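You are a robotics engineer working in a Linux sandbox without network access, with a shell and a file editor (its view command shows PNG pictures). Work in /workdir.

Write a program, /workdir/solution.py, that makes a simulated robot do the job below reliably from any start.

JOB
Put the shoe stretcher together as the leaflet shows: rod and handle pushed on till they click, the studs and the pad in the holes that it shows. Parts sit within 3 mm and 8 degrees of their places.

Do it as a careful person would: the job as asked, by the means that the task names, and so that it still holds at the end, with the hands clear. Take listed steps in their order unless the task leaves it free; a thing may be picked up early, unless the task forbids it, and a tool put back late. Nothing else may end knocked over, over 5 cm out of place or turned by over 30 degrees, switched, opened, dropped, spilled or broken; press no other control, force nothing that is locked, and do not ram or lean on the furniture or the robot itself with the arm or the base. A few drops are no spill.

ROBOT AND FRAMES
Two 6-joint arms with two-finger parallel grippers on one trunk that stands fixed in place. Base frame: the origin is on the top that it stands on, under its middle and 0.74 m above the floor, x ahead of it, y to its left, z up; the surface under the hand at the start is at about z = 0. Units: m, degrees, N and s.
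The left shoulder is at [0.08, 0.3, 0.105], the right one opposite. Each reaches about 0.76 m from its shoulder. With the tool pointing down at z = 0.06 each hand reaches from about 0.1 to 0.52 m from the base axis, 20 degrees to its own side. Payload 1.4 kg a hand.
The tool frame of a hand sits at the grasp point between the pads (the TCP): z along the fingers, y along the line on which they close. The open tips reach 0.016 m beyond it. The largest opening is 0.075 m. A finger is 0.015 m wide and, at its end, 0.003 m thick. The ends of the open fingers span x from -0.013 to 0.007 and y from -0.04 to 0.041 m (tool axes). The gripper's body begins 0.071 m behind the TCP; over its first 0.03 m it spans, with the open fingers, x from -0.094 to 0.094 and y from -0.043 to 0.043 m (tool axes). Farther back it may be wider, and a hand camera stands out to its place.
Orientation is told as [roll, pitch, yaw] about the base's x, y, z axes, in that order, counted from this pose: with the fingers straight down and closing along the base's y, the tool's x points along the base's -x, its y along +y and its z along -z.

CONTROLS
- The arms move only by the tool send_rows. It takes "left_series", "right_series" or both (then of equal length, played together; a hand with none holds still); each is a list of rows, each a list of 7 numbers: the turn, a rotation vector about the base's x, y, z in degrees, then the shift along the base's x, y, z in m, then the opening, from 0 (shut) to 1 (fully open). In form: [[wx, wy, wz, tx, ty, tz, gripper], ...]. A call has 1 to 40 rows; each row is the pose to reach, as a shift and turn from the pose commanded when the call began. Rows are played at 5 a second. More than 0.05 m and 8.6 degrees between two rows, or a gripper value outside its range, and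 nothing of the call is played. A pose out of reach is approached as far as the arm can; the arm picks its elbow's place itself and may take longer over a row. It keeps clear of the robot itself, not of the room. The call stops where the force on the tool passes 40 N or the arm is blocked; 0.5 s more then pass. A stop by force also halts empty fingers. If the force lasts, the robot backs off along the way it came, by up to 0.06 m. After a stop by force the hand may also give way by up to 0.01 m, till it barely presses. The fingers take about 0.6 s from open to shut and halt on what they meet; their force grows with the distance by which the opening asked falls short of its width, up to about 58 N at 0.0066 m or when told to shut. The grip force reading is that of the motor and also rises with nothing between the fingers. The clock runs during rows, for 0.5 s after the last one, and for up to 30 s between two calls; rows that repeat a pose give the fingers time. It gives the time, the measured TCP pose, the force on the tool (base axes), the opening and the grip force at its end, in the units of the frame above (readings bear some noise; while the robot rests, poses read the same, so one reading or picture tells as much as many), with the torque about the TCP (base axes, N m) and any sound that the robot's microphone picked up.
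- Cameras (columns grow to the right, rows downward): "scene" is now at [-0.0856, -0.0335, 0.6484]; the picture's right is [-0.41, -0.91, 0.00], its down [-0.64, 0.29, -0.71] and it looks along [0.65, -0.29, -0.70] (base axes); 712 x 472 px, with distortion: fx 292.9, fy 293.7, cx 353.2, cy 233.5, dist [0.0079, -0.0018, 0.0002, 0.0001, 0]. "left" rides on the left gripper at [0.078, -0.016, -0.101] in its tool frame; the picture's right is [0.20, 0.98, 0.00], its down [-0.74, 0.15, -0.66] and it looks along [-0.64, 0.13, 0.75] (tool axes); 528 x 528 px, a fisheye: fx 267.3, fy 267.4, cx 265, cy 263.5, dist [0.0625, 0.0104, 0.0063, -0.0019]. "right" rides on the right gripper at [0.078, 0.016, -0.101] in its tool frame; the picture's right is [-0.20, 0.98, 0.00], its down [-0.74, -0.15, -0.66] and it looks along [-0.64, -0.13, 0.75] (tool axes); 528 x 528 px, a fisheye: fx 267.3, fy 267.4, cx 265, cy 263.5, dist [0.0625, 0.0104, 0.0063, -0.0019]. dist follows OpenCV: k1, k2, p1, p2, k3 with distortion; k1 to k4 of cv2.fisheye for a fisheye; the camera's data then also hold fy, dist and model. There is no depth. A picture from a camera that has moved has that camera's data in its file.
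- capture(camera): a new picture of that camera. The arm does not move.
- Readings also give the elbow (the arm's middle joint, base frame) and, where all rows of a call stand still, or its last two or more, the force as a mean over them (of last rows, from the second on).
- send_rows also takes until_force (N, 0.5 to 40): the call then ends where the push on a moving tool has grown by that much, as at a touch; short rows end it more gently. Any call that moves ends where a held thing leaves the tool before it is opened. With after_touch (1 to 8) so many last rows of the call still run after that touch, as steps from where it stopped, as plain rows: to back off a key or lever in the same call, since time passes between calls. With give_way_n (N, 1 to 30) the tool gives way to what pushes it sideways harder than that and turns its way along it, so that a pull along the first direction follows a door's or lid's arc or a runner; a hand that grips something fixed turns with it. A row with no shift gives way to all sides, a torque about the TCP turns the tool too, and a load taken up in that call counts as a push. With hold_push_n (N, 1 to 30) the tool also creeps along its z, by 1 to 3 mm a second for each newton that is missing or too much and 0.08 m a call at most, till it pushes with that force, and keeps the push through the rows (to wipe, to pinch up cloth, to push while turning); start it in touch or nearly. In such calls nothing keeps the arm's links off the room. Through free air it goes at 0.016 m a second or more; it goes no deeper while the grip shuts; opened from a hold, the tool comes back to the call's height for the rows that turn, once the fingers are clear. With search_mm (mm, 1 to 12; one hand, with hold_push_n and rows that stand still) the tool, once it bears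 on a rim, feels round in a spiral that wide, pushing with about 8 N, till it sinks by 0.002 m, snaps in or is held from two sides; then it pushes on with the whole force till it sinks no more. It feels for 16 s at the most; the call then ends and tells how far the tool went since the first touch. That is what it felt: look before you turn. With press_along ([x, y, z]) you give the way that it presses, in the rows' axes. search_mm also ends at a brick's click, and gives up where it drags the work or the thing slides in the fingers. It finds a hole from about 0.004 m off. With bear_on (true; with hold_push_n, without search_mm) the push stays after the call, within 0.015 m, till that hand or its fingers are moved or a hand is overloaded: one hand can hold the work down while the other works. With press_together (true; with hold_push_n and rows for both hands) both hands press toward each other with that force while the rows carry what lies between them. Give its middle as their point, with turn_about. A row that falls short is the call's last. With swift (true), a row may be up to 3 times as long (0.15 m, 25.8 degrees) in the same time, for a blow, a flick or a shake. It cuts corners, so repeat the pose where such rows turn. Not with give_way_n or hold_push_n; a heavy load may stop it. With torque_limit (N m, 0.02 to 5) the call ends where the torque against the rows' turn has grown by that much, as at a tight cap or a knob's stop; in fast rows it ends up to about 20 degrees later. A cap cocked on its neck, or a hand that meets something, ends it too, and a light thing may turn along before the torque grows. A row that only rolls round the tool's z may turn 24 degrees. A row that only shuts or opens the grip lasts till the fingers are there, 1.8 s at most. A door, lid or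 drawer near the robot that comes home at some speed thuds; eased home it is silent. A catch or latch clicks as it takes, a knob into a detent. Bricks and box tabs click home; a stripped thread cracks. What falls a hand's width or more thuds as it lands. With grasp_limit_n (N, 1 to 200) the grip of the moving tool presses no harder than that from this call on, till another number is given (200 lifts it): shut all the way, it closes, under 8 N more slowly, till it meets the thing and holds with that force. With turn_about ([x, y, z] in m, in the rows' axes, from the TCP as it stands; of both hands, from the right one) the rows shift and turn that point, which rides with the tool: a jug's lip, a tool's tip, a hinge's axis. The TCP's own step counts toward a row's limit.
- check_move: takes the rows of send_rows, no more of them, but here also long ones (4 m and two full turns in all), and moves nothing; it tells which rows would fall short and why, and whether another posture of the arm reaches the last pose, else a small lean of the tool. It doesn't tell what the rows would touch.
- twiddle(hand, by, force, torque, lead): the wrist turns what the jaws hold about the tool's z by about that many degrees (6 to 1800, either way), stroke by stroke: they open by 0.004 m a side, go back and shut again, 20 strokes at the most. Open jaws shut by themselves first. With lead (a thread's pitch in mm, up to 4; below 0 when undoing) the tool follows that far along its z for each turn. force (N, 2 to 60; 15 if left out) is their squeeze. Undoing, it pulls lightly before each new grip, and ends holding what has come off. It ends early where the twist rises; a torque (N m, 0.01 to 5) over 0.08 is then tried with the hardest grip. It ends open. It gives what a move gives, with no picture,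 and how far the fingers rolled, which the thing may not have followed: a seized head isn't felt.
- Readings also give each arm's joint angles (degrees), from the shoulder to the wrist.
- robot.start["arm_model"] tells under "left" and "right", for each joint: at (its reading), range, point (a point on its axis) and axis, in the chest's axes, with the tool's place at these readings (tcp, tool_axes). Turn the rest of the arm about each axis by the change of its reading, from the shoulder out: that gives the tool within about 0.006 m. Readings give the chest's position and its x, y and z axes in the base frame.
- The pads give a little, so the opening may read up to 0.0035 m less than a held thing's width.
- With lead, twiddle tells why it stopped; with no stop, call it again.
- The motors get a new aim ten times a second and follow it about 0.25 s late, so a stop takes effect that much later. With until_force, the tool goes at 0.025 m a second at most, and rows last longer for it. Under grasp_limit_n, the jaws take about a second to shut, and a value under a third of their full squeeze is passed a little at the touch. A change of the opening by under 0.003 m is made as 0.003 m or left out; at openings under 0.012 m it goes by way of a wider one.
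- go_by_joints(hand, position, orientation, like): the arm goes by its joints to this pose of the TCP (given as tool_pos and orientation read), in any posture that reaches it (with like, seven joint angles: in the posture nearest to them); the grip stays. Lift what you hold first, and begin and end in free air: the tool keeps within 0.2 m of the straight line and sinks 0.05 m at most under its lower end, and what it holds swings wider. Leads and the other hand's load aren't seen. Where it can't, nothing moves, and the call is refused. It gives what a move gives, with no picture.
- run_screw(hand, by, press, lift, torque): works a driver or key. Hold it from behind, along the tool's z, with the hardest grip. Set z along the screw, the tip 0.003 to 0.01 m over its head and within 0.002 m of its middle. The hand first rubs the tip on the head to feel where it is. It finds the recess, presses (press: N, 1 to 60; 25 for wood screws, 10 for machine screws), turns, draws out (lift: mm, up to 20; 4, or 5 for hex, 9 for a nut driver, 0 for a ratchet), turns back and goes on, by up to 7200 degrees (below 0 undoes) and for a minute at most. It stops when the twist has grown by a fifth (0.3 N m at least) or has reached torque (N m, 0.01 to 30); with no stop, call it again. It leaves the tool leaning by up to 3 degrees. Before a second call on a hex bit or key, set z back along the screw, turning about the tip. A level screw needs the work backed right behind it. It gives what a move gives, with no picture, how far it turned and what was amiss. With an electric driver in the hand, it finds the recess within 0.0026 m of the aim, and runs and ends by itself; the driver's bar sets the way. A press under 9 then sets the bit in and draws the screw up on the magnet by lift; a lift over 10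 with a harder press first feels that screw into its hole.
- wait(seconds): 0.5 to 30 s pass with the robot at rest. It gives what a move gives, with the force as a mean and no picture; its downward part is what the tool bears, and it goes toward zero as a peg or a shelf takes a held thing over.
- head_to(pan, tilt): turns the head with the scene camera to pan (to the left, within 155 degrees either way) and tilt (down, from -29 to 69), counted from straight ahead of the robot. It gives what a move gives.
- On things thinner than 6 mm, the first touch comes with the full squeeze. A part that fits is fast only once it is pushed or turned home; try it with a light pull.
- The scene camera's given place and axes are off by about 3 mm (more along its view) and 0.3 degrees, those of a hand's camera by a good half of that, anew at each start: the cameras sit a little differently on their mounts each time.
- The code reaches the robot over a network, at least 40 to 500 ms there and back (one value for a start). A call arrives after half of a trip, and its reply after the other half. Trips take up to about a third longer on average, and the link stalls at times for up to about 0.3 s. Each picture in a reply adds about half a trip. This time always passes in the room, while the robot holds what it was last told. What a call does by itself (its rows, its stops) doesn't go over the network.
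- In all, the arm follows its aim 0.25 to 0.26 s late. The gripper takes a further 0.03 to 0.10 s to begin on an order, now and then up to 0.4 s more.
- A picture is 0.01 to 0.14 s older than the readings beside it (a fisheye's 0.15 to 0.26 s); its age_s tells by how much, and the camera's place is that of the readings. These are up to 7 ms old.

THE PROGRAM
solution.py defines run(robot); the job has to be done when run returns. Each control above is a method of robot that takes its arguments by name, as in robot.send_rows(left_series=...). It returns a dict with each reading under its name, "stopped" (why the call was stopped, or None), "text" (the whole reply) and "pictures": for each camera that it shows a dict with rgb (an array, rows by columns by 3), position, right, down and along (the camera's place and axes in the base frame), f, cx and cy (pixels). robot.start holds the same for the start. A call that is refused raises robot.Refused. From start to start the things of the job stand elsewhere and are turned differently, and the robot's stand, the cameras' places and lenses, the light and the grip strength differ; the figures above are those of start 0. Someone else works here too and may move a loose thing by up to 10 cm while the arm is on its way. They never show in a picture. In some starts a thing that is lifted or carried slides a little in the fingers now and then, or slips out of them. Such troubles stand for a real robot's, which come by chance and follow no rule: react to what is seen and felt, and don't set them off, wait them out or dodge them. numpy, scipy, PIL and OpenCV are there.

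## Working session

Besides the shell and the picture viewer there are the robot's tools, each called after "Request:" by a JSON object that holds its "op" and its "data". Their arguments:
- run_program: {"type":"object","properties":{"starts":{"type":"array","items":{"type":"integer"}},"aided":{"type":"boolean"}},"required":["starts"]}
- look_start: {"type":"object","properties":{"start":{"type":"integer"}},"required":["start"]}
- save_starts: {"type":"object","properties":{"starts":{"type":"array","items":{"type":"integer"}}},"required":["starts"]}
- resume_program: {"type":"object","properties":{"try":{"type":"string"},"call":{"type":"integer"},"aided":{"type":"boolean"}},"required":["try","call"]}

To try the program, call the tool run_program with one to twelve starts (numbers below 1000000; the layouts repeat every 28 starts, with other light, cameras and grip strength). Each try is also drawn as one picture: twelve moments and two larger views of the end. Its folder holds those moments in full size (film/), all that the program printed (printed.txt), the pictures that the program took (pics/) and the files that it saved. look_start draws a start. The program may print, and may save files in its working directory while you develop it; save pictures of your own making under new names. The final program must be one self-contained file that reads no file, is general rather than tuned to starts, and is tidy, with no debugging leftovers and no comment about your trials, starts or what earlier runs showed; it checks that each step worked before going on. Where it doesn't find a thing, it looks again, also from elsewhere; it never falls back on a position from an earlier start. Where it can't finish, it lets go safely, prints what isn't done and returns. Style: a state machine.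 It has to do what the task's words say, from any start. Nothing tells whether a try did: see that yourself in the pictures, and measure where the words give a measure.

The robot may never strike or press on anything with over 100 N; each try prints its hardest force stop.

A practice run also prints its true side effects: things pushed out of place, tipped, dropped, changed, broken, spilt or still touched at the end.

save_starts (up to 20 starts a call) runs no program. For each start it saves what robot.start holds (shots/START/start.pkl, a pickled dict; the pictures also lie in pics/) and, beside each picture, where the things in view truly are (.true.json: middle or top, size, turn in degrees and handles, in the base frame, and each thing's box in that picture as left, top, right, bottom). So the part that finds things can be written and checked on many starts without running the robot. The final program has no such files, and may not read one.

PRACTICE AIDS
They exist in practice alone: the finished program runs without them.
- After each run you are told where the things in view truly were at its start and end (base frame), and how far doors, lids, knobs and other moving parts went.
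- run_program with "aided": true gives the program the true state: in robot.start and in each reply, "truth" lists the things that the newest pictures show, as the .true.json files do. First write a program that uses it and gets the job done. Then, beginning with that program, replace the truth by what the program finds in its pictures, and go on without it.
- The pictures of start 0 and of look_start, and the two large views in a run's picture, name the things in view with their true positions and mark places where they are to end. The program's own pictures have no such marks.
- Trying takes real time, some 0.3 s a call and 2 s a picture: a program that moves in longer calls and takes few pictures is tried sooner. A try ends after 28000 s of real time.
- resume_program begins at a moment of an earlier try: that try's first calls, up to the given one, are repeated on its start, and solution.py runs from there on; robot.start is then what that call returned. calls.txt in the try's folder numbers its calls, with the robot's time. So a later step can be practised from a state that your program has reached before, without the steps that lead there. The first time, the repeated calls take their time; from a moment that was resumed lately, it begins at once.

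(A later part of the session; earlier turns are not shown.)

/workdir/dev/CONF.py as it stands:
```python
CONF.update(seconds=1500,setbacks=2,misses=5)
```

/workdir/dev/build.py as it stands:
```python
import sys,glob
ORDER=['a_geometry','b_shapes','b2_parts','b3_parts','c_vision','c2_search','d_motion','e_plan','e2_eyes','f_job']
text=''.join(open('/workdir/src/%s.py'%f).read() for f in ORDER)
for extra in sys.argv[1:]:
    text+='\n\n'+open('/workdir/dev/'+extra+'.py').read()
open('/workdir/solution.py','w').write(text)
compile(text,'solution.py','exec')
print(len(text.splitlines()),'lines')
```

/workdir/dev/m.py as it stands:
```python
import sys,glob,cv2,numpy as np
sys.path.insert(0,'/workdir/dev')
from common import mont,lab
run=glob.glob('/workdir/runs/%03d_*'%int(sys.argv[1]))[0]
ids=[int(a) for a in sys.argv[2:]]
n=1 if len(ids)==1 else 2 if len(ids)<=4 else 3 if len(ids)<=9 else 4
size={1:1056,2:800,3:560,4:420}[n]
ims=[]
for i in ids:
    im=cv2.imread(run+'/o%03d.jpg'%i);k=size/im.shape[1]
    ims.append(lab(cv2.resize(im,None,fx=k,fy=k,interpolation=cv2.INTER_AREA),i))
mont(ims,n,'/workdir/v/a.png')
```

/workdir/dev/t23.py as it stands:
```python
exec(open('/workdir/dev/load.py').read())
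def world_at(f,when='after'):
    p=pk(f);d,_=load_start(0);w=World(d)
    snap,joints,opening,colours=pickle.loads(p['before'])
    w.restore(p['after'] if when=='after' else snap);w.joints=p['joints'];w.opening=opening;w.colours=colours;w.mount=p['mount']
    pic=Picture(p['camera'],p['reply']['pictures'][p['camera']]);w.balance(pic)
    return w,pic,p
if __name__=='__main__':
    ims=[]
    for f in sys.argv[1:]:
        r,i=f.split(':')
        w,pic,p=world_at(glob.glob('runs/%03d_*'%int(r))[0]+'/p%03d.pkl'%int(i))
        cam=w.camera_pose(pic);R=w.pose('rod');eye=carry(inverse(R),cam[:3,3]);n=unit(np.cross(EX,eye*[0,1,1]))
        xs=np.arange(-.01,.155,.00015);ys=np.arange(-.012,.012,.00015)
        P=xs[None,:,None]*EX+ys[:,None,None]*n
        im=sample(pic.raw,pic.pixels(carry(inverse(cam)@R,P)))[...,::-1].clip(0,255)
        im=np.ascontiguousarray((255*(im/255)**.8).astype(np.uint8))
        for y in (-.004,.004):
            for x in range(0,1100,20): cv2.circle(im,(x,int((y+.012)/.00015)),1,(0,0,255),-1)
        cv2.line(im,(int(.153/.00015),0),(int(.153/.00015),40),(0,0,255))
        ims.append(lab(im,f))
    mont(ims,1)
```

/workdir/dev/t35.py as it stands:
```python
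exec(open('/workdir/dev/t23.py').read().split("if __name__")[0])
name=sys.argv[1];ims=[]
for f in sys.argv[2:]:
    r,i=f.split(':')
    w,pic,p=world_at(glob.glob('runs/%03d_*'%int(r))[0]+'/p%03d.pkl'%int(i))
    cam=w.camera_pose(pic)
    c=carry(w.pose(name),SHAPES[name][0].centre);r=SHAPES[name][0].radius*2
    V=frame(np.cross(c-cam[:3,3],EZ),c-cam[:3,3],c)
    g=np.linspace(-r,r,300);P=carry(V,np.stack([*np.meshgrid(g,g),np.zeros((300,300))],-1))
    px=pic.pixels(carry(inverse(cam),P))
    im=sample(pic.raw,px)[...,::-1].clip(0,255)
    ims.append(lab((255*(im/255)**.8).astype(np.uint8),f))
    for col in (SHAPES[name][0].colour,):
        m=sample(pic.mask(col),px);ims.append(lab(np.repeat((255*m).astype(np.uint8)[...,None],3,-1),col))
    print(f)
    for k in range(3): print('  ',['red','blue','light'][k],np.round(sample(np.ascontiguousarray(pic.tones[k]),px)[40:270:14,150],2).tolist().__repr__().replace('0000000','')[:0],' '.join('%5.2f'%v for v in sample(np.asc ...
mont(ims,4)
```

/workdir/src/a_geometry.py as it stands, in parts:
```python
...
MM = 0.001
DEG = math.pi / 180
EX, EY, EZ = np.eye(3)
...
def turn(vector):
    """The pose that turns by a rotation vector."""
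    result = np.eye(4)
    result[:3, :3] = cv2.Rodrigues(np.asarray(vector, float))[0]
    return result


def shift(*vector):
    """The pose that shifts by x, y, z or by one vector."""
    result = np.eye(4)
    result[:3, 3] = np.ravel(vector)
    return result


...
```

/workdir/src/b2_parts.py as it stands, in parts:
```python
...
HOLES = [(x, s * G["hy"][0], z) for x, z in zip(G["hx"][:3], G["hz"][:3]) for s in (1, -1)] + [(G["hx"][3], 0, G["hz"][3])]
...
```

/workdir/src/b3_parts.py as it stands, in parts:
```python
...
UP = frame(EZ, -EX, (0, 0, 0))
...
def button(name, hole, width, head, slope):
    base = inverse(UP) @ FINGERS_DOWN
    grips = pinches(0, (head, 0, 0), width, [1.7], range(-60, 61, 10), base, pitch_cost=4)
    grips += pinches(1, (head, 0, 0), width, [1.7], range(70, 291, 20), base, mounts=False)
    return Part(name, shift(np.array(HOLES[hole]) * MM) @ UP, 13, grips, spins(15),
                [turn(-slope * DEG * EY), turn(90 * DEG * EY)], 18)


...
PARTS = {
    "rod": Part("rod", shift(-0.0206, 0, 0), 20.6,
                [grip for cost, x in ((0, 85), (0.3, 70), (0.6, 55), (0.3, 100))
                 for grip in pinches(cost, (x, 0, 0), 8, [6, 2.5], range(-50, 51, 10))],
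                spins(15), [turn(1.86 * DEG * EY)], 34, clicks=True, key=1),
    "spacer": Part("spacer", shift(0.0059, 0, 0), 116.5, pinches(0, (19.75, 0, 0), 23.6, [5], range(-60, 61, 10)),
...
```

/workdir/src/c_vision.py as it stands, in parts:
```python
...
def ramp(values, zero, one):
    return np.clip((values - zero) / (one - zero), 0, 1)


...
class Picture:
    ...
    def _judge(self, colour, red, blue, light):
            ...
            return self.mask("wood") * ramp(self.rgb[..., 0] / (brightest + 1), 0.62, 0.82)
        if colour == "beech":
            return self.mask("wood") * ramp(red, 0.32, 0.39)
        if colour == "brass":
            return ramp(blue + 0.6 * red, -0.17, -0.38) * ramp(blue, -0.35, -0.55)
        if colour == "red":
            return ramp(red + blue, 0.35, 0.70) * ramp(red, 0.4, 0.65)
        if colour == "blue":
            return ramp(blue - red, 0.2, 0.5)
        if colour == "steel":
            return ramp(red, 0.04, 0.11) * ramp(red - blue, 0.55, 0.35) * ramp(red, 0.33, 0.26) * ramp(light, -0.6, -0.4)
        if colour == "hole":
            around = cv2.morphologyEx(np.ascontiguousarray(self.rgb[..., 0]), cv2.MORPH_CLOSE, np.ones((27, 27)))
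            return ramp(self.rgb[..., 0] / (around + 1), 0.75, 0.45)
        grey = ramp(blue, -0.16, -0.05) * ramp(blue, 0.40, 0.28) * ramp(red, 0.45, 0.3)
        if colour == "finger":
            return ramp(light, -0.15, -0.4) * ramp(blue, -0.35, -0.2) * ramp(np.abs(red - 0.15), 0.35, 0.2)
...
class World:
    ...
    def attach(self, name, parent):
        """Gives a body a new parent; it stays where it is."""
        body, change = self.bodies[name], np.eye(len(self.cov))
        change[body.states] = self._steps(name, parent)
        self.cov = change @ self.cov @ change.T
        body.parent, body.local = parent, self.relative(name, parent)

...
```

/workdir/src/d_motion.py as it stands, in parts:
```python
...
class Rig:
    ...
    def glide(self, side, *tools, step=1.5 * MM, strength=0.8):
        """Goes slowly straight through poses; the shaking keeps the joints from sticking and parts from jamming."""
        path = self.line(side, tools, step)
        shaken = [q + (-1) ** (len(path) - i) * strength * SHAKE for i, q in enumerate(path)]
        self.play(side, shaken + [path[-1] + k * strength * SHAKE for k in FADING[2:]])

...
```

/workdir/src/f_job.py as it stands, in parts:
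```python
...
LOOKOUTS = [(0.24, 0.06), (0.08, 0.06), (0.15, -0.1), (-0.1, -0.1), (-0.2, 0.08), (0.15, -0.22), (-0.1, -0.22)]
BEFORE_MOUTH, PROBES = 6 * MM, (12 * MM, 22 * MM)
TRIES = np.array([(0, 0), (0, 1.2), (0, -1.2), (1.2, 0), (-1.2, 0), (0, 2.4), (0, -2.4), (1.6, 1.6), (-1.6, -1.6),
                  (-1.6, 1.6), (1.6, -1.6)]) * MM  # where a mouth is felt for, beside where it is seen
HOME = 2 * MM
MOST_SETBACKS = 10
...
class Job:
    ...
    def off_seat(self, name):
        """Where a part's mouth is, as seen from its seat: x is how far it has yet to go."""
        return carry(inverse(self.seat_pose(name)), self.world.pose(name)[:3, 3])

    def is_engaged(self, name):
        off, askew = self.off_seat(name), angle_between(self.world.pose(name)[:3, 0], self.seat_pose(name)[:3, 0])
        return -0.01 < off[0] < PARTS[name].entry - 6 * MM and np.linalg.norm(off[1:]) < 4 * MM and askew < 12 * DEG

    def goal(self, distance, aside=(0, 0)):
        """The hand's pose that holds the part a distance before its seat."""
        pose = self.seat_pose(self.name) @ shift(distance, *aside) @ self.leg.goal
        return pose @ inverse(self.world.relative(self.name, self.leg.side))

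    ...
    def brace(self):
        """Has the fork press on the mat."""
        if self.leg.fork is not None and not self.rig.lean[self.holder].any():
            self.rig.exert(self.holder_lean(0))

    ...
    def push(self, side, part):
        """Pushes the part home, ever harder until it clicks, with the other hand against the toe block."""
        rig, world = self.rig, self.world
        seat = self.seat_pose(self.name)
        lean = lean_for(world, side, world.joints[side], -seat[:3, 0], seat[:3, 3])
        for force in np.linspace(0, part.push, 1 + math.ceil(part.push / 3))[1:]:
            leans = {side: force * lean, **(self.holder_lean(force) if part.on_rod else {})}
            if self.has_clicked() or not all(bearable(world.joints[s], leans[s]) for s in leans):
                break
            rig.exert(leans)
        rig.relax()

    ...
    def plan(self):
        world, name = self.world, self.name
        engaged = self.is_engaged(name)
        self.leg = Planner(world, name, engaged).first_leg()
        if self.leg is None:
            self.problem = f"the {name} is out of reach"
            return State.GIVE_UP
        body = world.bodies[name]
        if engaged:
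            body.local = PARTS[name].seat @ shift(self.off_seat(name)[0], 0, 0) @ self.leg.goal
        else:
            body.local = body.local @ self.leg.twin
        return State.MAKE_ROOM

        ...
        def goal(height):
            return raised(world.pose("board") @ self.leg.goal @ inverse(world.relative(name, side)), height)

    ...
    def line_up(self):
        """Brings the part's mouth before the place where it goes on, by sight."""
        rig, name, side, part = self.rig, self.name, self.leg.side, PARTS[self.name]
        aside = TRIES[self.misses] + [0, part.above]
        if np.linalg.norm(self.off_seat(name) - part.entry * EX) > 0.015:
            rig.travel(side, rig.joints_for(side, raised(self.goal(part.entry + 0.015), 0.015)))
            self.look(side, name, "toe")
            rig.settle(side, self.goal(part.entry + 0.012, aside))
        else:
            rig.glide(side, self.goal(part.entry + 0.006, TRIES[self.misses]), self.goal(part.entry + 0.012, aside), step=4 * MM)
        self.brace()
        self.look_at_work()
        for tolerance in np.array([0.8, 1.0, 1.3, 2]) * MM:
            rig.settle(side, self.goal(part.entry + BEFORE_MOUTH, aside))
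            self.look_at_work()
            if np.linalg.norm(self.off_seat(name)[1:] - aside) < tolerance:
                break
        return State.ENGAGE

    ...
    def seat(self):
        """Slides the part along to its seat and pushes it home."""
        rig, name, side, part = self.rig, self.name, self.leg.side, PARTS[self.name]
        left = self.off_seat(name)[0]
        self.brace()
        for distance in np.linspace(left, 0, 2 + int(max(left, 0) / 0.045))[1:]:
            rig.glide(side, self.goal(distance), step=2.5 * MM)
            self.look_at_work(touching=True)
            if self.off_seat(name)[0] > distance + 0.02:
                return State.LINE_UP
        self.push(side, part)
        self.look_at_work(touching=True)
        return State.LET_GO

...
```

```bash
cd /workdir && grep -v '^      ' runs/022_start6/printed.txt | sed -e 's/ bias\[.*//' -e 's/toe err\[[^]]*\]//' | cut -c1-200 | head -100
```

```text
PLAN stud1 [call 226, 301 s, clock 0]
   plan cost 0.1
MAKE_ROOM stud1 [call 226, 301 s, clock 0]
TAKE stud1 [call 230, 308 s, clock 562]
  look 103 [234] r stud1 1.00/30 | stud1 err[-1.1 -3.3 -0.4]  miss[-0.4 -3.1 -62.4]
  look 104 [236] r rod 0.70/10 stud1 0.97/33 | stud1 err[-1. -3.5 -0.4]  miss[-1.3 -1.6 -36.7]
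  look 105 [238] r spacer 0.57/21 stud1 1.00/36 | stud1 err[-1. -3.7 -0.4]  miss[1.1 1.6 -17.1]
  look 106 [240] r spacer 0.67/12 stud1 1.00/40 | stud1 err[-1. -3.8 -0.4]  miss[0.1 -0.8 0.2]
  look 107 [243] r stud1 0.96/24 | stud1 err[-0.5 -4.3 0.6] 
   closed 14.6 for 16.0
LINE_UP stud1 [call 243, 334 s, clock 592]
  look 108 [245] r stud1 0.96/24 | stud1 err[-1.3 -4.3 1.1]  off[43.9 -0.1 -1.6] tilt[-0.4 0. ] toe@[-76. 38.5] -1.6
  look 109 [247] r stud1 0.88/24 | stud1 err[-0.8 -3.4 -0.1]  off[24.7 -0.4 1.4] tilt[0.1 -0. ] toe@[-76.1 38.5] -1.6
  look 110 [249] r stud1 0.92/24 | stud1 err[-1.2 -3.2 -0.3]  off[18.5 -0.9 -0.3] tilt[0.2 0.1] toe@[-76.2 38.5] -1.6
  look 111 [251] r stud1 0.92/24 | stud1 err[-1. -3.6 -0.3]  off[20.5 2. 0.2] tilt[-0.2 0. ] toe@[-76.3 38.5] -1.6
  look 112 [253] r stud1 0.88/24 | stud1 err[-1.5 -3.5 0.2]  off[18. 0.2 -0.1] tilt[0.1 -0. ] toe@[-76.3 38.4] -1.6
ENGAGE stud1 [call 253, 359 s, clock 616]
  look 113 [255] r stud1 1.00/20 | stud1 err[-1.6 -3.3 -0.3]  off[2.4 0.3 0.1] tilt[0.1 -0. ] toe@[-76.3 38.4] -1.5
SEAT stud1 [call 255, 366 s, clock 623]
  look 114 [257] r stud1 1.00/12 | stud1 err[-1.2 -3.2 -0.2]  off[1.6 0.2 -0.3] tilt[-0.2 -0.1] toe@[-76.3 38.4] -1.6
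   exert r 1deg [-0.3 -0.1  0.1] F [ 2.2  1.4 -0.3]
   exert r 2deg [-0.4 -0.2  0.8] F [6.  1.  0.5]
   exert r 2deg [-0.5 -0.1 -0.1] F [ 7.6 -0.9  0.2]
   exert r 3deg [0.  0.1 0.6] F [10.7  1.2 -0.7]
   exert r 4deg [-0.4 -0.1 -0.2] F [15.3  0.5 -0.1]
   exert r 5deg [-0.3 -0.1  0.1] F [16.7  0.7  0.3]
   exert r 0deg [ 2.1 -0.2 -1.4] F [1.1 1.8 0.6]
  look 115 [265] r stud1 1.00/12 | stud1 err[-0.8 -3.8 -0.1]  off[1.6 -0.4 -0.5] tilt[-0.1 -0.1] toe@[-76.2 38.4] -1.6
LET_GO stud1 [call 265, 389 s, clock 638]
CHECK stud1 [call 267, 393 s, clock 643]
  look 116 [268] r spacer 0.73/15 stud1 1.00/22 | stud1 err[-1.1 -3. -0.8]  off[1. -0. 0.] tilt[-0.2 0. ] toe@[-76.1 38.6] -1.5
CHOOSE stud1 [call 268, 394 s, clock 643]
PLAN stud2 [call 268, 394 s, clock 643]
   plan cost 0.1
MAKE_ROOM stud2 [call 268, 394 s, clock 643]
TAKE stud2 [call 268, 394 s, clock 643]
  look 117 [271] r stud2 1.00/30 | stud2 err[-1. -3. -0.3]  miss[-0.6 -0.1 -61.4]
  look 118 [273] r stud2 1.00/34 | stud2 err[-1. -3.1 -0.3]  miss[0.7 0.3 -34.6]
  look 119 [275] r stud2 1.00/36 | stud2 err[-1. -3.2 -0.3]  miss[-0.6 -0.1 -17.5]
  look 120 [277] r stud2 1.00/40 | stud2 err[-1. -3.2 -0.3]  miss[0.3 -0.2 -0.5]
  look 121 [280] r stud2 1.00/23 | stud2 err[-0.7 -3.1 0.4] 
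   closed 14.3 for 16.0
LINE_UP stud2 [call 280, 414 s, clock 669]
  look 122 [283] r board 0.56/128 stud2 1.00/23 | stud2 err[-0.9 -2.8 0. ]  off[45.4 0.1 3.4] tilt[-1.3 0.9] toe@[-76.2 38.5] -1.6
  look 123 [285] r board 0.57/127 stud2 1.00/23 | stud2 err[-1.2 -2.2 -0.3]  off[25.1 -0.1 0. ] tilt[-0.4 0.5] toe@[-76.2 38.5] -1.7
  look 124 [287] r board 0.57/126 stud2 1.00/23 | stud2 err[-1.2 -2.3 0.4]  off[17.7 1.2 -0.1] tilt[-0. -0.1] toe@[-76.3 38.5] -1.7
  look 125 [289] r board 0.57/127 stud2 1.00/23 | stud2 err[-1.1 -2.8 0. ]  off[18.4 -0.6 -0. ] tilt[0. 0.] toe@[-76.1 38.4] -1.7
ENGAGE stud2 [call 289, 434 s, clock 691]
  look 126 [291] r stud2 1.00/18 | stud2 err[-1. -3. -0.2]  off[2.2 0.3 -0.3] tilt[-0.2 -0.1] toe@[-76.2 38.6] -1.7
SEAT stud2 [call 291, 443 s, clock 698]
  look 127 [293] r stud2 1.00/18 | stud2 err[-0.7 -2.5 0.1]  off[1.5 0.1 -0. ] tilt[-0.1 -0.2] toe@[-76.2 38.7] -1.7
   exert r 1deg [-0.6  0.4 -0.5] F [ 2.3  1.2 -0.3]
   exert r 1deg [-0.4 -0.1 -0.3] F [ 4.9 -1.4  0.5]
   exert r 2deg [-0.2 -0.1 -0.2] F [ 7.5  2.3 -0.5]
   exert r 3deg [-0.4 -0.1 -0.5] F [12.6  1.5  0.3]
   exert r 3deg [-0.2 -0.   0.3] F [15.2  0.6  0.8]
   exert r 4deg [-0.3 -0.1 -0.3] F [16.2 -1.1  1. ]
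   exert r 0deg [ 2.  -0.5  1.3] F [0.3 0.2 0.4]
  look 128 [301] r stud2 1.00/18 | stud2 err[-1.3 -2.3 -0.1]  off[1.3 -0.5 -0.2] tilt[-0.2 -0.2] toe@[-76.2 38.7] -1.8
LET_GO stud2 [call 301, 464 s, clock 713]
CHECK stud2 [call 303, 468 s, clock 718]
  look 129 [304] r board 0.55/129 stud2 0.97/33 | stud2 err[-0.7 -2.3 -0.1]  off[1.3 -0.2 -0.1] tilt[-1.4 -0. ] toe@[-76.1 38.7] -1.8
CHOOSE stud2 [call 304, 469 s, clock 718]
PLAN stud3 [call 304, 469 s, clock 718]
   plan cost 0.2
MAKE_ROOM stud3 [call 304, 469 s, clock 718]
TAKE stud3 [call 304, 469 s, clock 718]
  look 130 [307] r stud3 0.97/30 | stud3 err[-0.9 -2.9 -0. ]  miss[-0.5 -3. -59.7]
  look 131 [309] r stud3 1.00/34 | stud3 err[-0.9 -2.9 -0. ]  miss[0.5 0.1 -35.3]
  look 132 [311] r stud3 1.00/36 pad 0.70/10 | stud3 err[-0.9 -3. -0.1]  miss[-0.3 -0.8 -18.5]
  look 133 [313] r stud3 1.00/40 pad 0.60/10 | stud3 err[-0.9 -3. -0.1]  miss[0.1 -1. 0.5]
  look 134 [316] r stud3 0.96/23 | stud3 err[-0.6 -2.8 0.2] 
   closed 14.6 for 16.0
LINE_UP stud3 [call 316, 489 s, clock 744]
  look 135 [318] r leaflet 0.17/21 heel 0.74/35 stud3 0.87/23 | stud3 err[-0.4 -2.6 0.3]  off[42.9 0.4 4.6] tilt[-0.3 0.5] toe@[-76.1 38.7] -1.6
  look 136 [320] r leaflet 0.47/22 stud3 0.70/23 | stud3 err[-1.6 -2.4 -0.2]  off[25.4 1.5 0.6] tilt[-0. 0.3] toe@[-76.1 38.6] -1.6
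  look 137 [322] r leaflet 0.73/30 stud3 0.87/23 | stud3 err[-0.9 -2.5 -0.3]  off[18.3 -0.8 0.5] tilt[0.2 -0. ] toe@[-76.2 38.6] -1.5
  look 138 [324] r heel 0.74/35 stud3 0.87/23 | stud3 err[-0.9 -2.1 0.7]  off[19.3 0.9 -0.9] tilt[-0.1 0. ] toe@[-76.1 38.5] -1.5
  look 139 [326] r stud3 0.87/23 | stud3 err[-1.6 -2. -0.2]  off[18.4 0.9 -0.4] tilt[-0.2 0.2] toe@[-76.2 38.5] -1.5
ENGAGE stud3 [call 326, 516 s, clock 770]
  look 140 [328] r stud3 0.87/23 | stud3 err[-2.1 -2.1 0.5]  off[14.1 2.5 0.8] tilt[-1.7 -0.5] toe@[-76.2 38.5] -1.5
  look 141 [330] r stud3 0.87/23 | stud3 err[-1.3 -1.2 0.4]  off[14. 2.7 1.3] tilt[-2.8 -0.7] toe@[-76.1 38.5] -1.6
LINE_UP stud3 [call 330, 534 s, clock 783]
  look 142 [332] r heel 0.73/37 stud3 0.87/23 | stud3 err[-1.6 -0.9 0.9]  off[23.5 -0.1 1.8] tilt[0.2 0.2] toe@[-76. 38.4] -1.6
  look 143 [334] r heel 0.69/36 stud3 0.87/23 | stud3 err[-1.2 -1.1 0.4]  off[19. -1.2 2. ] tilt[0.2 0. ] toe@[-76. 38.4] -1.6
  look 144 [336] r stud3 0.87/23 | stud3 err[-1.8 -0.8 0.1]  off[18.7 0.3 1.3] tilt[-0.1 0.1] toe@[-76. 38.4] -1.5
ENGAGE stud3 [call 336, 552 s, clock 800]
  look 145 [338] r heel 0.62/29 stud3 0.87/23 | stud3 err[-2.2 -0.3 0.1]  off[13.7 1.3 2.1] tilt[-1.4 -0.7] toe@[-76.1 38.5] -1.6
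  look 146 [340] r stud3 0.86/22 | stud3 err[-1.8 -0.7 0.2]  off[13.7 1.4 2.3] tilt[-2. -1.] toe@[-76.1 38.5] -1.6
LINE_UP stud3 [call 340, 570 s, clock 814]
  look 147 [342] r heel 0.68/38 stud3 0.73/22 | stud3 err[-1.7 0.1 0.1]  off[23.7 0.2 -1.2] tilt[0.2 0.2] toe@[-76. 38.3] -1.6
  look 148 [344] r heel 0.73/37 stud3 0.86/22 | stud3 err[-1.5 -0.2 0.7]  off[19.3 -0.9 -0.8] tilt[0.1 -0. ] toe@[-76. 38.4] -1.6
  look 149 [346] r stud3 0.86/22 | stud3 err[-1.5 0.1 0.8]  off[19.4 0.8 -2.2] tilt[-0. 0.] toe@[-76. 38.4] -1.6
  look 150 [348] r heel 0.70/37 stud3 0.86/22 | stud3 err[-1.5 -0.2 0.8]  off[19.4 -0.4 -1.5] tilt[0.2 -0.1] toe@[-76.1 38.4] -1.6
ENGAGE stud3 [call 348, 593 s, clock 835]
  look 151 [350] r heel 0.72/29 stud3 0.86/22 | stud3 err[-2.1 0.4 0.7]  off[14.3 1.6 -1. ] tilt[-1.6 -0.3] toe@[-76.1 38.4] -1.6
  look 152 [352] r stud3 0.82/22 | stud3 err[-2. -0.4 0.6]  off[14.2 1.5 -0.6] tilt[-2.3 -0.7] toe@[-76.2 38.5] -1.6
LINE_UP stud3 [call 352, 611 s, clock 848]
  look 153 [354] r stud3 0.86/22 | stud3 err[-2.3 -0.1 0.4]  off[23. 1.1 0.7] tilt[0.1 0.2] toe@[-76. 38.4] -1.6
  look 154 [356] r stud3 0.86/22 | stud3 err[-1.6 0.3 0.8]  off[19.3 1.4 -0.1] tilt[-0.2 0. ] toe@[-76.1 38.4] -1.6
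```

```bash
cd /workdir && grep -v '^      ' runs/022_start6/printed.txt | sed -e 's/ bias\[.*//' -e 's/toe err\[[^]]*\]//' -e 's/ toe@.*//' | cut -c1-160 | sed -n 101,130p; python3 dev/m.py 22 139 141 146 156 167 168 169 171 172
```

```text
ENGAGE stud3 [call 356, 624 s, clock 860]
  look 155 [358] r stud3 0.83/18 | stud3 err[-1.9 -0.4 0.2]  off[1.8 0.5 -0.1] tilt[-0.1 0.1]
SEAT stud3 [call 358, 633 s, clock 867]
  look 156 [360] r heel 0.71/24 stud3 0.84/19 | stud3 err[-1.9 -0.4 0.2]  off[1.8 0.5 -0.1] tilt[-0.4 0. ]
   exert r 1deg [-0.3 -0.5 -0.9] F [4.5 0.3 0.2]
   exert r 2deg [-0.4 -0.2  0.6] F [ 5.8 -0.9  0.3]
   exert r 2deg [-0.7 -0.1  0.8] F [ 7.8 -0.8 -0.2]
   exert r 3deg [-0.4 -0.4 -1. ] F [11.5 -0.4  0.6]
   exert r 4deg [-0.4 -0.3 -0.9] F [14.8  0.2  0.6]
   exert r 5deg [-0.4 -0.4  0.3] F [18.2  0.2 -0.6]
   exert r 0deg [2.3 1.4 0.1] F [ 0.  -1.3  0.7]
  look 157 [368] r heel 0.68/25 stud3 0.84/19 | stud3 err[-1.5 -0.5 0.1]  off[1.7 0.5 -0.2] tilt[-0.4 -0. ]
LET_GO stud3 [call 368, 655 s, clock 882]
CHECK stud3 [call 370, 659 s, clock 888]
  look 158 [371] r heel 0.64/22 stud3 1.00/34 | stud3 err[-1.7 -0.7 -0. ]  off[1.6 0.2 -0.2] tilt[0.2 -0. ]
CHOOSE stud3 [call 371, 660 s, clock 888]
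PLAN pad [call 371, 660 s, clock 888]
   plan cost 0.0
MAKE_ROOM pad [call 371, 660 s, clock 888]
TAKE pad [call 371, 660 s, clock 888]
  look 159 [374] r pad 0.90/51 | pad err[-2.6 -0.7 -0.2]  miss[-3.8 5. -58.6]
  look 160 [376] r pad 0.96/57 | pad err[-2.6 -0.9 -0.1]  miss[-0.1 0.7 -35. ]
  look 161 [378] r board 0.74/138 pad 1.00/63 | pad err[-2.7 -1.1 -0.1]  miss[0.3 -1.9 -16.5]
  look 162 [380] r board 0.75/139 leaflet 0.55/51 pad 0.96/68 | pad err[-2.7 -1.2 -0.1]  miss[0.5 0.1 -0.3]
  look 163 [383] r board 0.74/142 pad 1.00/45 | pad err[-2.5 -1.1 1. ] 
   closed 26.5 for 27.4
LINE_UP pad [call 383, 681 s, clock 914]
  look 164 [386] r heel 0.59/61 pad 0.69/45 | pad err[-1. -1.6 0.6]  off[45.1 0.2 3.5] tilt[0.2 0.1]
  look 165 [388] r heel 0.70/69 spacer 0.66/32 pad 0.67/45 | pad err[-2.3 -1. 0.2]  off[23.8 -1. -0.7] tilt[0.8 -0.3]
  look 166 [390] r heel 0.57/68 pad 0.69/45 | pad err[-1.9 -1.1 0.5]  off[19. 2.4 0.1] tilt[-0.3 0.1]
```

View /workdir/v/a.png

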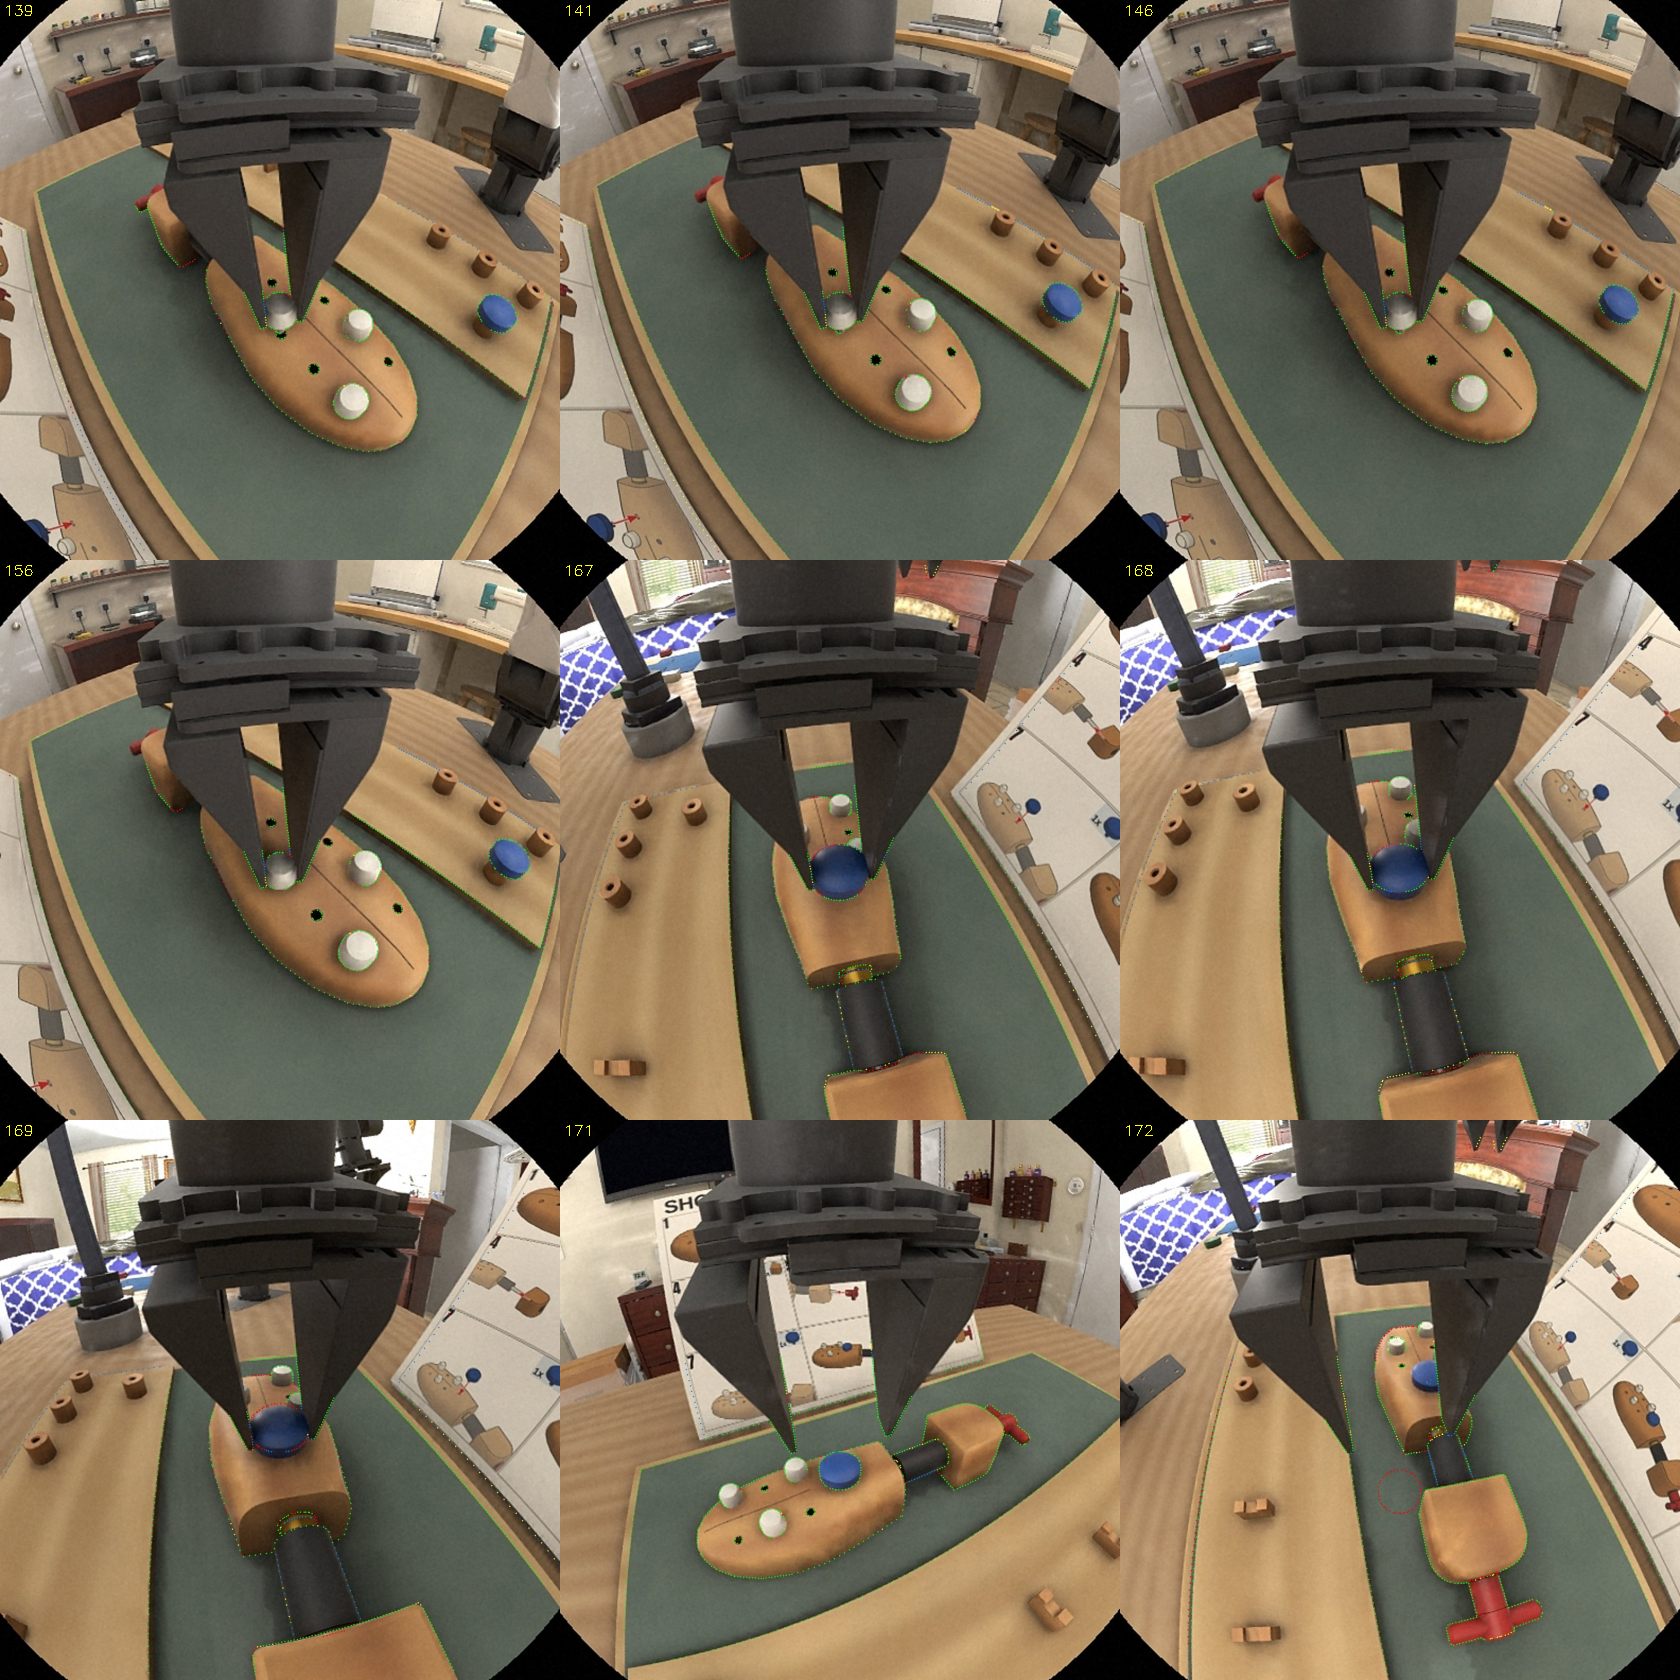

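```bash
cd /workdir && python3 dev/t35.py pad 22:159 22:162 22:163 22:164 22:167 22:168
```

```text
22:159
   red   0.32  0.34  0.32  0.19 -0.29 -0.22 -0.23 -0.27 -0.28 -0.21 -0.19 -0.19 -0.14  0.15  0.34  0.32  0.32
   blue  -0.24 -0.24 -0.24  0.16  0.63  0.60  0.59  0.61  0.61  0.59  0.56  0.55  0.52  0.28 -0.23 -0.23 -0.23
   light   0.21  0.15  0.11 -0.03 -0.16 -0.07 -0.00 -0.02 -0.03  0.02  0.06  0.06  0.07 -0.34 -0.08  0.08  0.19
22:162
   red   0.31  0.30  0.31  0.33 -0.07 -0.29 -0.39 -0.32 -0.32 -0.19 -0.15 -0.17 -0.16 -0.02  0.47  0.32  0.31
   blue  -0.23 -0.24 -0.22 -0.24  0.49  0.62  0.66  0.64  0.62  0.55  0.50  0.50  0.57  0.48 -0.45 -0.21 -0.21
   light   0.10  0.09  0.06 -0.14 -0.48 -0.60 -0.62 -0.52 -0.39 -0.19 -0.02 -0.01 -0.31 -0.41 -0.68 -0.18  0.02
22:163
   red   0.31  0.31  0.31  0.35  0.02 -0.26 -0.35 -0.32 -0.30 -0.20 -0.13 -0.14 -0.22 -0.13  0.67  0.41  0.42
   blue  -0.23 -0.22 -0.23 -0.22  0.38  0.61  0.62  0.63  0.62  0.56  0.51  0.52  0.56  0.51 -0.24 -0.25 -0.26
   light   0.22  0.22  0.20  0.16 -0.60 -0.71 -0.70 -0.59 -0.47 -0.25 -0.06 -0.02 -0.23 -0.32 -1.81  0.04 -0.08
22:164
   red   0.09  0.12  0.15  0.22  0.06 -0.11 -0.24 -0.23 -0.23 -0.18 -0.08 -0.10 -0.21  0.13  0.42  0.40  0.38
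   blue   0.04  0.05  0.01 -0.01  0.32  0.49  0.56  0.56  0.58  0.53  0.49  0.49  0.56  0.33 -0.26 -0.26 -0.21
   light   0.50  0.68  0.41  0.01 -0.32 -0.61 -0.66 -0.62 -0.53 -0.36 -0.19 -0.13 -0.36 -0.28  0.16  0.21 -0.08
22:167
   red   0.42  0.41  0.41  0.41  0.10 -0.07 -0.20 -0.25 -0.28 -0.18 -0.09 -0.11 -0.04  0.20  0.42  0.43  0.43
   blue  -0.26 -0.23 -0.22 -0.24  0.31  0.49  0.57  0.59  0.57  0.54  0.48  0.51  0.52  0.28 -0.26 -0.23 -0.22
   light   0.01  0.14  0.13  0.10 -0.38 -0.57 -0.64 -0.61 -0.52 -0.34 -0.15 -0.17 -0.44 -0.44 -0.13 -0.06  0.05
22:168
   red   0.41  0.40  0.39  0.39  0.39  0.02 -0.13 -0.23 -0.23 -0.27 -0.15 -0.09 -0.12 -0.06  0.26  0.44  0.45
   blue  -0.22 -0.20 -0.24 -0.21 -0.16  0.36  0.49  0.57  0.58  0.60  0.54  0.50  0.48  0.49  0.22 -0.28 -0.27
   light   0.06  0.04 -0.03 -0.16 -0.23 -0.28 -0.53 -0.58 -0.59 -0.50 -0.29 -0.14 -0.13 -0.63 -0.67 -0.25 -0.11
```

View /workdir/v/a.png

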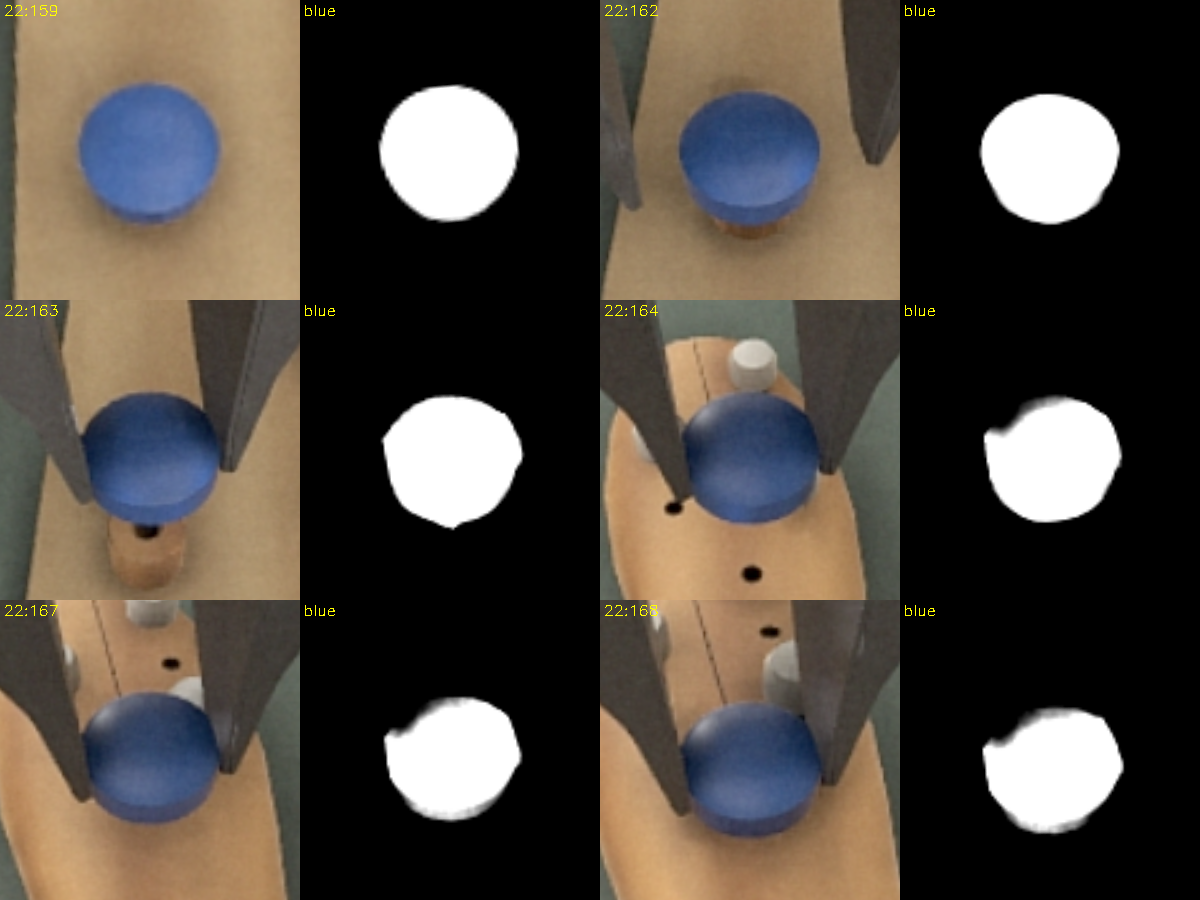

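```bash
cd /workdir && python3 - <<'EOF'
p='src/c_vision.py';s=open(p).read()
s=s.replace("return ramp(blue - red, 0.2, 0.5)","return ramp(blue - 0.3 * red, 0.06, 0.22)")
open(p,'w').write(s)
p='src/b3_parts.py';s=open(p).read()
s=s.replace("shift(np.array(HOLES[hole]) * MM) @ UP, 13, grips","shift(np.array(HOLES[hole]) * MM + 1.2 * MM * EZ) @ UP, 12, grips")
s=s.replace("turn(90 * DEG * EY)], 18)","turn(90 * DEG * EY)], 15)")
open(p,'w').write(s)
p='src/f_job.py';s=open(p).read()
s=s.replace("""BEFORE_MOUTH, PROBES = 6 * MM, (12 * MM, 22 * MM)
TRIES = np.array([(0, 0), (0, 1.2), (0, -1.2), (1.2, 0), (-1.2, 0), (0, 2.4), (0, -2.4), (1.6, 1.6), (-1.6, -1.6),
                  (-1.6, 1.6), (1.6, -1.6)]) * MM  # where a mouth is felt for, beside where it is seen
""","""BEFORE_MOUTH = 6 * MM
# Where a mouth is felt for, beside where it is seen, and the ways of feeling: (depth, aside, aside).
TRIES = np.array([(0, 0), (0, 0), (0, 1.5), (0, -1.5), (1.5, 0), (-1.5, 0), (0, 3), (0, -3)]) * MM
STRAIGHT_ON = np.array([(-BEFORE_MOUTH, 0, 0), (12 * MM, 0, 0)])
ROUND_AND_ON = np.array([(3 + 4 * t, 4.5 * t * math.cos(15 * t), 4.5 * t * math.sin(15 * t)) for t in np.linspace(0, 1, 21)]
                        + [(8, 0, 0), (20, 0, 0)]) * MM
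""")
s=s.replace("""        aside = TRIES[self.misses]
        way = [self.goal(part.entry + BEFORE_MOUTH, aside)]
        for depth in PROBES:
            rig.glide(side, *way, self.goal(part.entry - depth, aside))
            way = []
""","""        for way in (STRAIGHT_ON, ROUND_AND_ON):
            rig.glide(side, *[self.goal(part.entry - point[0], TRIES[self.misses] + point[1:]) for point in way], step=2 * MM)
""")
s=s.replace("np.linalg.norm(off[1:]) < 4 * MM and askew < 12 * DEG","np.linalg.norm(off[1:]) < 4 * MM and askew < 20 * DEG")
s=s.replace("""        if engaged:
            body.local = PARTS[name].seat @""","""        if engaged:
            world.attach(name, "toe")
            body.local = PARTS[name].seat @""")
s=s.replace("""        for force in np.linspace(0, part.push, 1 + math.ceil(part.push / 3))[1:]:""","""        for force in np.arange(6, part.push + 1, 3) if part.clicks else [part.push]:""")
s=s.replace("""        left = self.off_seat(name)[0]
        self.brace()
        for distance in np.linspace(left, 0, 2 + int(max(left, 0) / 0.045))[1:]:
""","""        left = self.off_seat(name)[0]
        self.brace()
        for distance in np.linspace(left, 0, 1 + math.ceil(max(left - 3 * MM, 0) / 0.045))[1:]:
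""")
open(p,'w').write(s)
EOF
python3 dev/build.py hooks && echo "CONF.update(seconds=1700,setbacks=4,misses=5)" > dev/CONF.py && python3 dev/t22.py 2>&1 | cut -c1-200 | head -32
```

```text
2205 lines
0 board [ 0.45 -0.3 ] -45 toe [ 0.37 -0.17] heel [ 0.66 -0.44] [0.25 0.05] -35 L [0.4  0.3  0.12] R [ 0.19 -0.63  0.12]
1 board [ 0.43 -0.17] -50 toe [ 0.37 -0.04] heel [ 0.64 -0.33] [0.26 0.06] -158 L [0.4  0.3  0.12] R [ 0.4  -0.3   0.12]
2 board [ 0.35 -0.22] -47 toe [ 0.28 -0.09] heel [ 0.6  -0.36] [0.28 0.09] 178 L [0.4  0.3  0.12] R [ 0.4  -0.3   0.12]
3 board [ 0.3  -0.35] -90 toe [ 0.34 -0.21] heel [ 0.35 -0.63] [0.28 0.05] -73 L [0.4  0.3  0.11] R [ 0.4  -0.3   0.12]
4 board [0.5  0.05] 0 toe [0.36 0.09] heel [0.72 0.12] [0.22 0.07] -45 L [0.3  0.24 0.13] R [ 0.4  -0.3   0.13]
5 board [ 0.39 -0.11] -45 toe [0.32 0.02] heel [ 0.61 -0.28] [0.28 0.04] -48 L [0.39 0.22 0.15] R [ 0.4  -0.3   0.12]
6 board [ 0.42 -0.21] -45 toe [ 0.35 -0.08] heel [ 0.65 -0.31] [0.23 0.09] 54 L [0.4  0.3  0.11] R [ 0.4  -0.3   0.12]
7 board [0.49 0.02] -7 toe [0.35 0.07] heel [0.78 0.07] [0.28 0.08] -129 L [0.39 0.22 0.14] R [ 0.4  -0.3   0.12]
8 board [ 0.46 -0.18] -45 toe [ 0.38 -0.05] heel [ 0.69 -0.32] [0.27 0.06] -110 L [0.4  0.3  0.12] R [ 0.4  -0.3   0.12]
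9 board [ 0.47 -0.32] -44 toe [ 0.39 -0.19] heel [ 0.69 -0.41] [0.22 0.09] -164 L [0.4  0.3  0.12] R [ 0.19 -0.63  0.12]
10 board [ 0.39 -0.18] -45 toe [ 0.32 -0.05] heel [ 0.59 -0.33] [0.26 0.03] 112 L [0.4  0.3  0.12] R [ 0.4  -0.3   0.12]
11 board [ 0.42 -0.2 ] -45 toe [ 0.35 -0.07] heel [ 0.67 -0.34] [0.27 0.08] -154 L [0.4  0.3  0.12] R [ 0.4  -0.3   0.13]
12 board [0.5  0.05] 0 toe [0.36 0.09] heel [0.73 0.09] [0.23 0.04] 0 L [0.39 0.22 0.13] R [ 0.4  -0.3   0.12]
13 board [ 0.39 -0.25] -47 toe [ 0.32 -0.12] heel [ 0.63 -0.4 ] [0.27 0.08] -46 L [0.39 0.3  0.12] R [ 0.4  -0.3   0.12]
14 board [0.48 0.02] -7 toe [0.34 0.07] heel [0.74 0.08] [0.25 0.1 ] 172 L [0.39 0.22 0.12] R [ 0.4  -0.3   0.12]
15 board [ 0.39 -0.24] -44 toe [ 0.31 -0.11] heel [ 0.59 -0.42] [0.27 0.02] 85 L [0.4  0.3  0.11] R [ 0.4  -0.3   0.12]
16 board [ 0.41 -0.19] -44 toe [ 0.33 -0.07] heel [ 0.69 -0.32] [0.29 0.11] 53 L [0.4  0.3  0.11] R [ 0.4  -0.3   0.12]
17 board [ 0.3  -0.34] -90 toe [ 0.34 -0.2 ] heel [ 0.4  -0.58] [0.24 0.1 ] -69 L [0.4  0.3  0.11] R [ 0.4  -0.3   0.12]
18 board [ 0.39 -0.25] -45 toe [ 0.32 -0.12] heel [ 0.61 -0.34] [0.22 0.09] -60 L [0.4  0.3  0.11] R [ 0.4  -0.3   0.12]
19 board [ 0.42 -0.28] -45 toe [ 0.35 -0.15] heel [ 0.63 -0.39] [0.22 0.07] -95 L [0.4  0.3  0.12] R [ 0.19 -0.63  0.12]
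20 board [0.4  0.05] 0 toe [0.26 0.09] heel [0.68 0.17] [0.28 0.12] 76 L [0.38 0.22 0.13] R [ 0.39 -0.3   0.13]
21 board [ 0.45 -0.31] -44 toe [ 0.38 -0.18] heel [ 0.66 -0.48] [0.27 0.03] -171 L [0.4  0.3  0.12] R [ 0.4  -0.3   0.12]
22 board [ 0.38 -0.25] -48 toe [ 0.31 -0.11] heel [ 0.61 -0.37] [0.25 0.1 ] -32 L [0.4  0.3  0.12] R [ 0.4  -0.3   0.12]
23 board [ 0.46 -0.19] -48 toe [ 0.4  -0.06] heel [ 0.66 -0.38] [0.27 0.02] 98 L [0.4  0.3  0.12] R [ 0.4  -0.3   0.12]
24 board [ 0.3  -0.35] -90 toe [ 0.34 -0.21] heel [ 0.37 -0.61] [0.26 0.07] 20 L [0.4  0.3  0.11] R [ 0.4  -0.3   0.12]
25 board [0.4  0.05] 0 toe [0.26 0.09] heel [0.69 0.13] [0.29 0.08] 128 L [0.39 0.22 0.13] R [ 0.4  -0.3   0.13]
26 board [ 0.45 -0.32] -46 toe [ 0.38 -0.19] heel [ 0.69 -0.44] [0.25 0.09] 173 L [0.39 0.3  0.12] R [ 0.19 -0.63  0.12]
27 board [0.4  0.05] 0 toe [0.26 0.09] heel [0.67 0.11] [0.27 0.06] 158 L [0.39 0.22 0.13] R [ 0.4  -0.3   0.13]
```

```bash
cd /workdir && (nohup sh -c 'for i in 1 2 3 4 5 6; do sleep 60; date; ps -eo pid,pcpu,rss,etimes,args --sort=-pcpu | head -5 | cut -c1-140; ls -d runs/* | tail -3; done' > /tmp/mon.txt 2>&1 &) ; sleep 1
```

```text
(no output)
```

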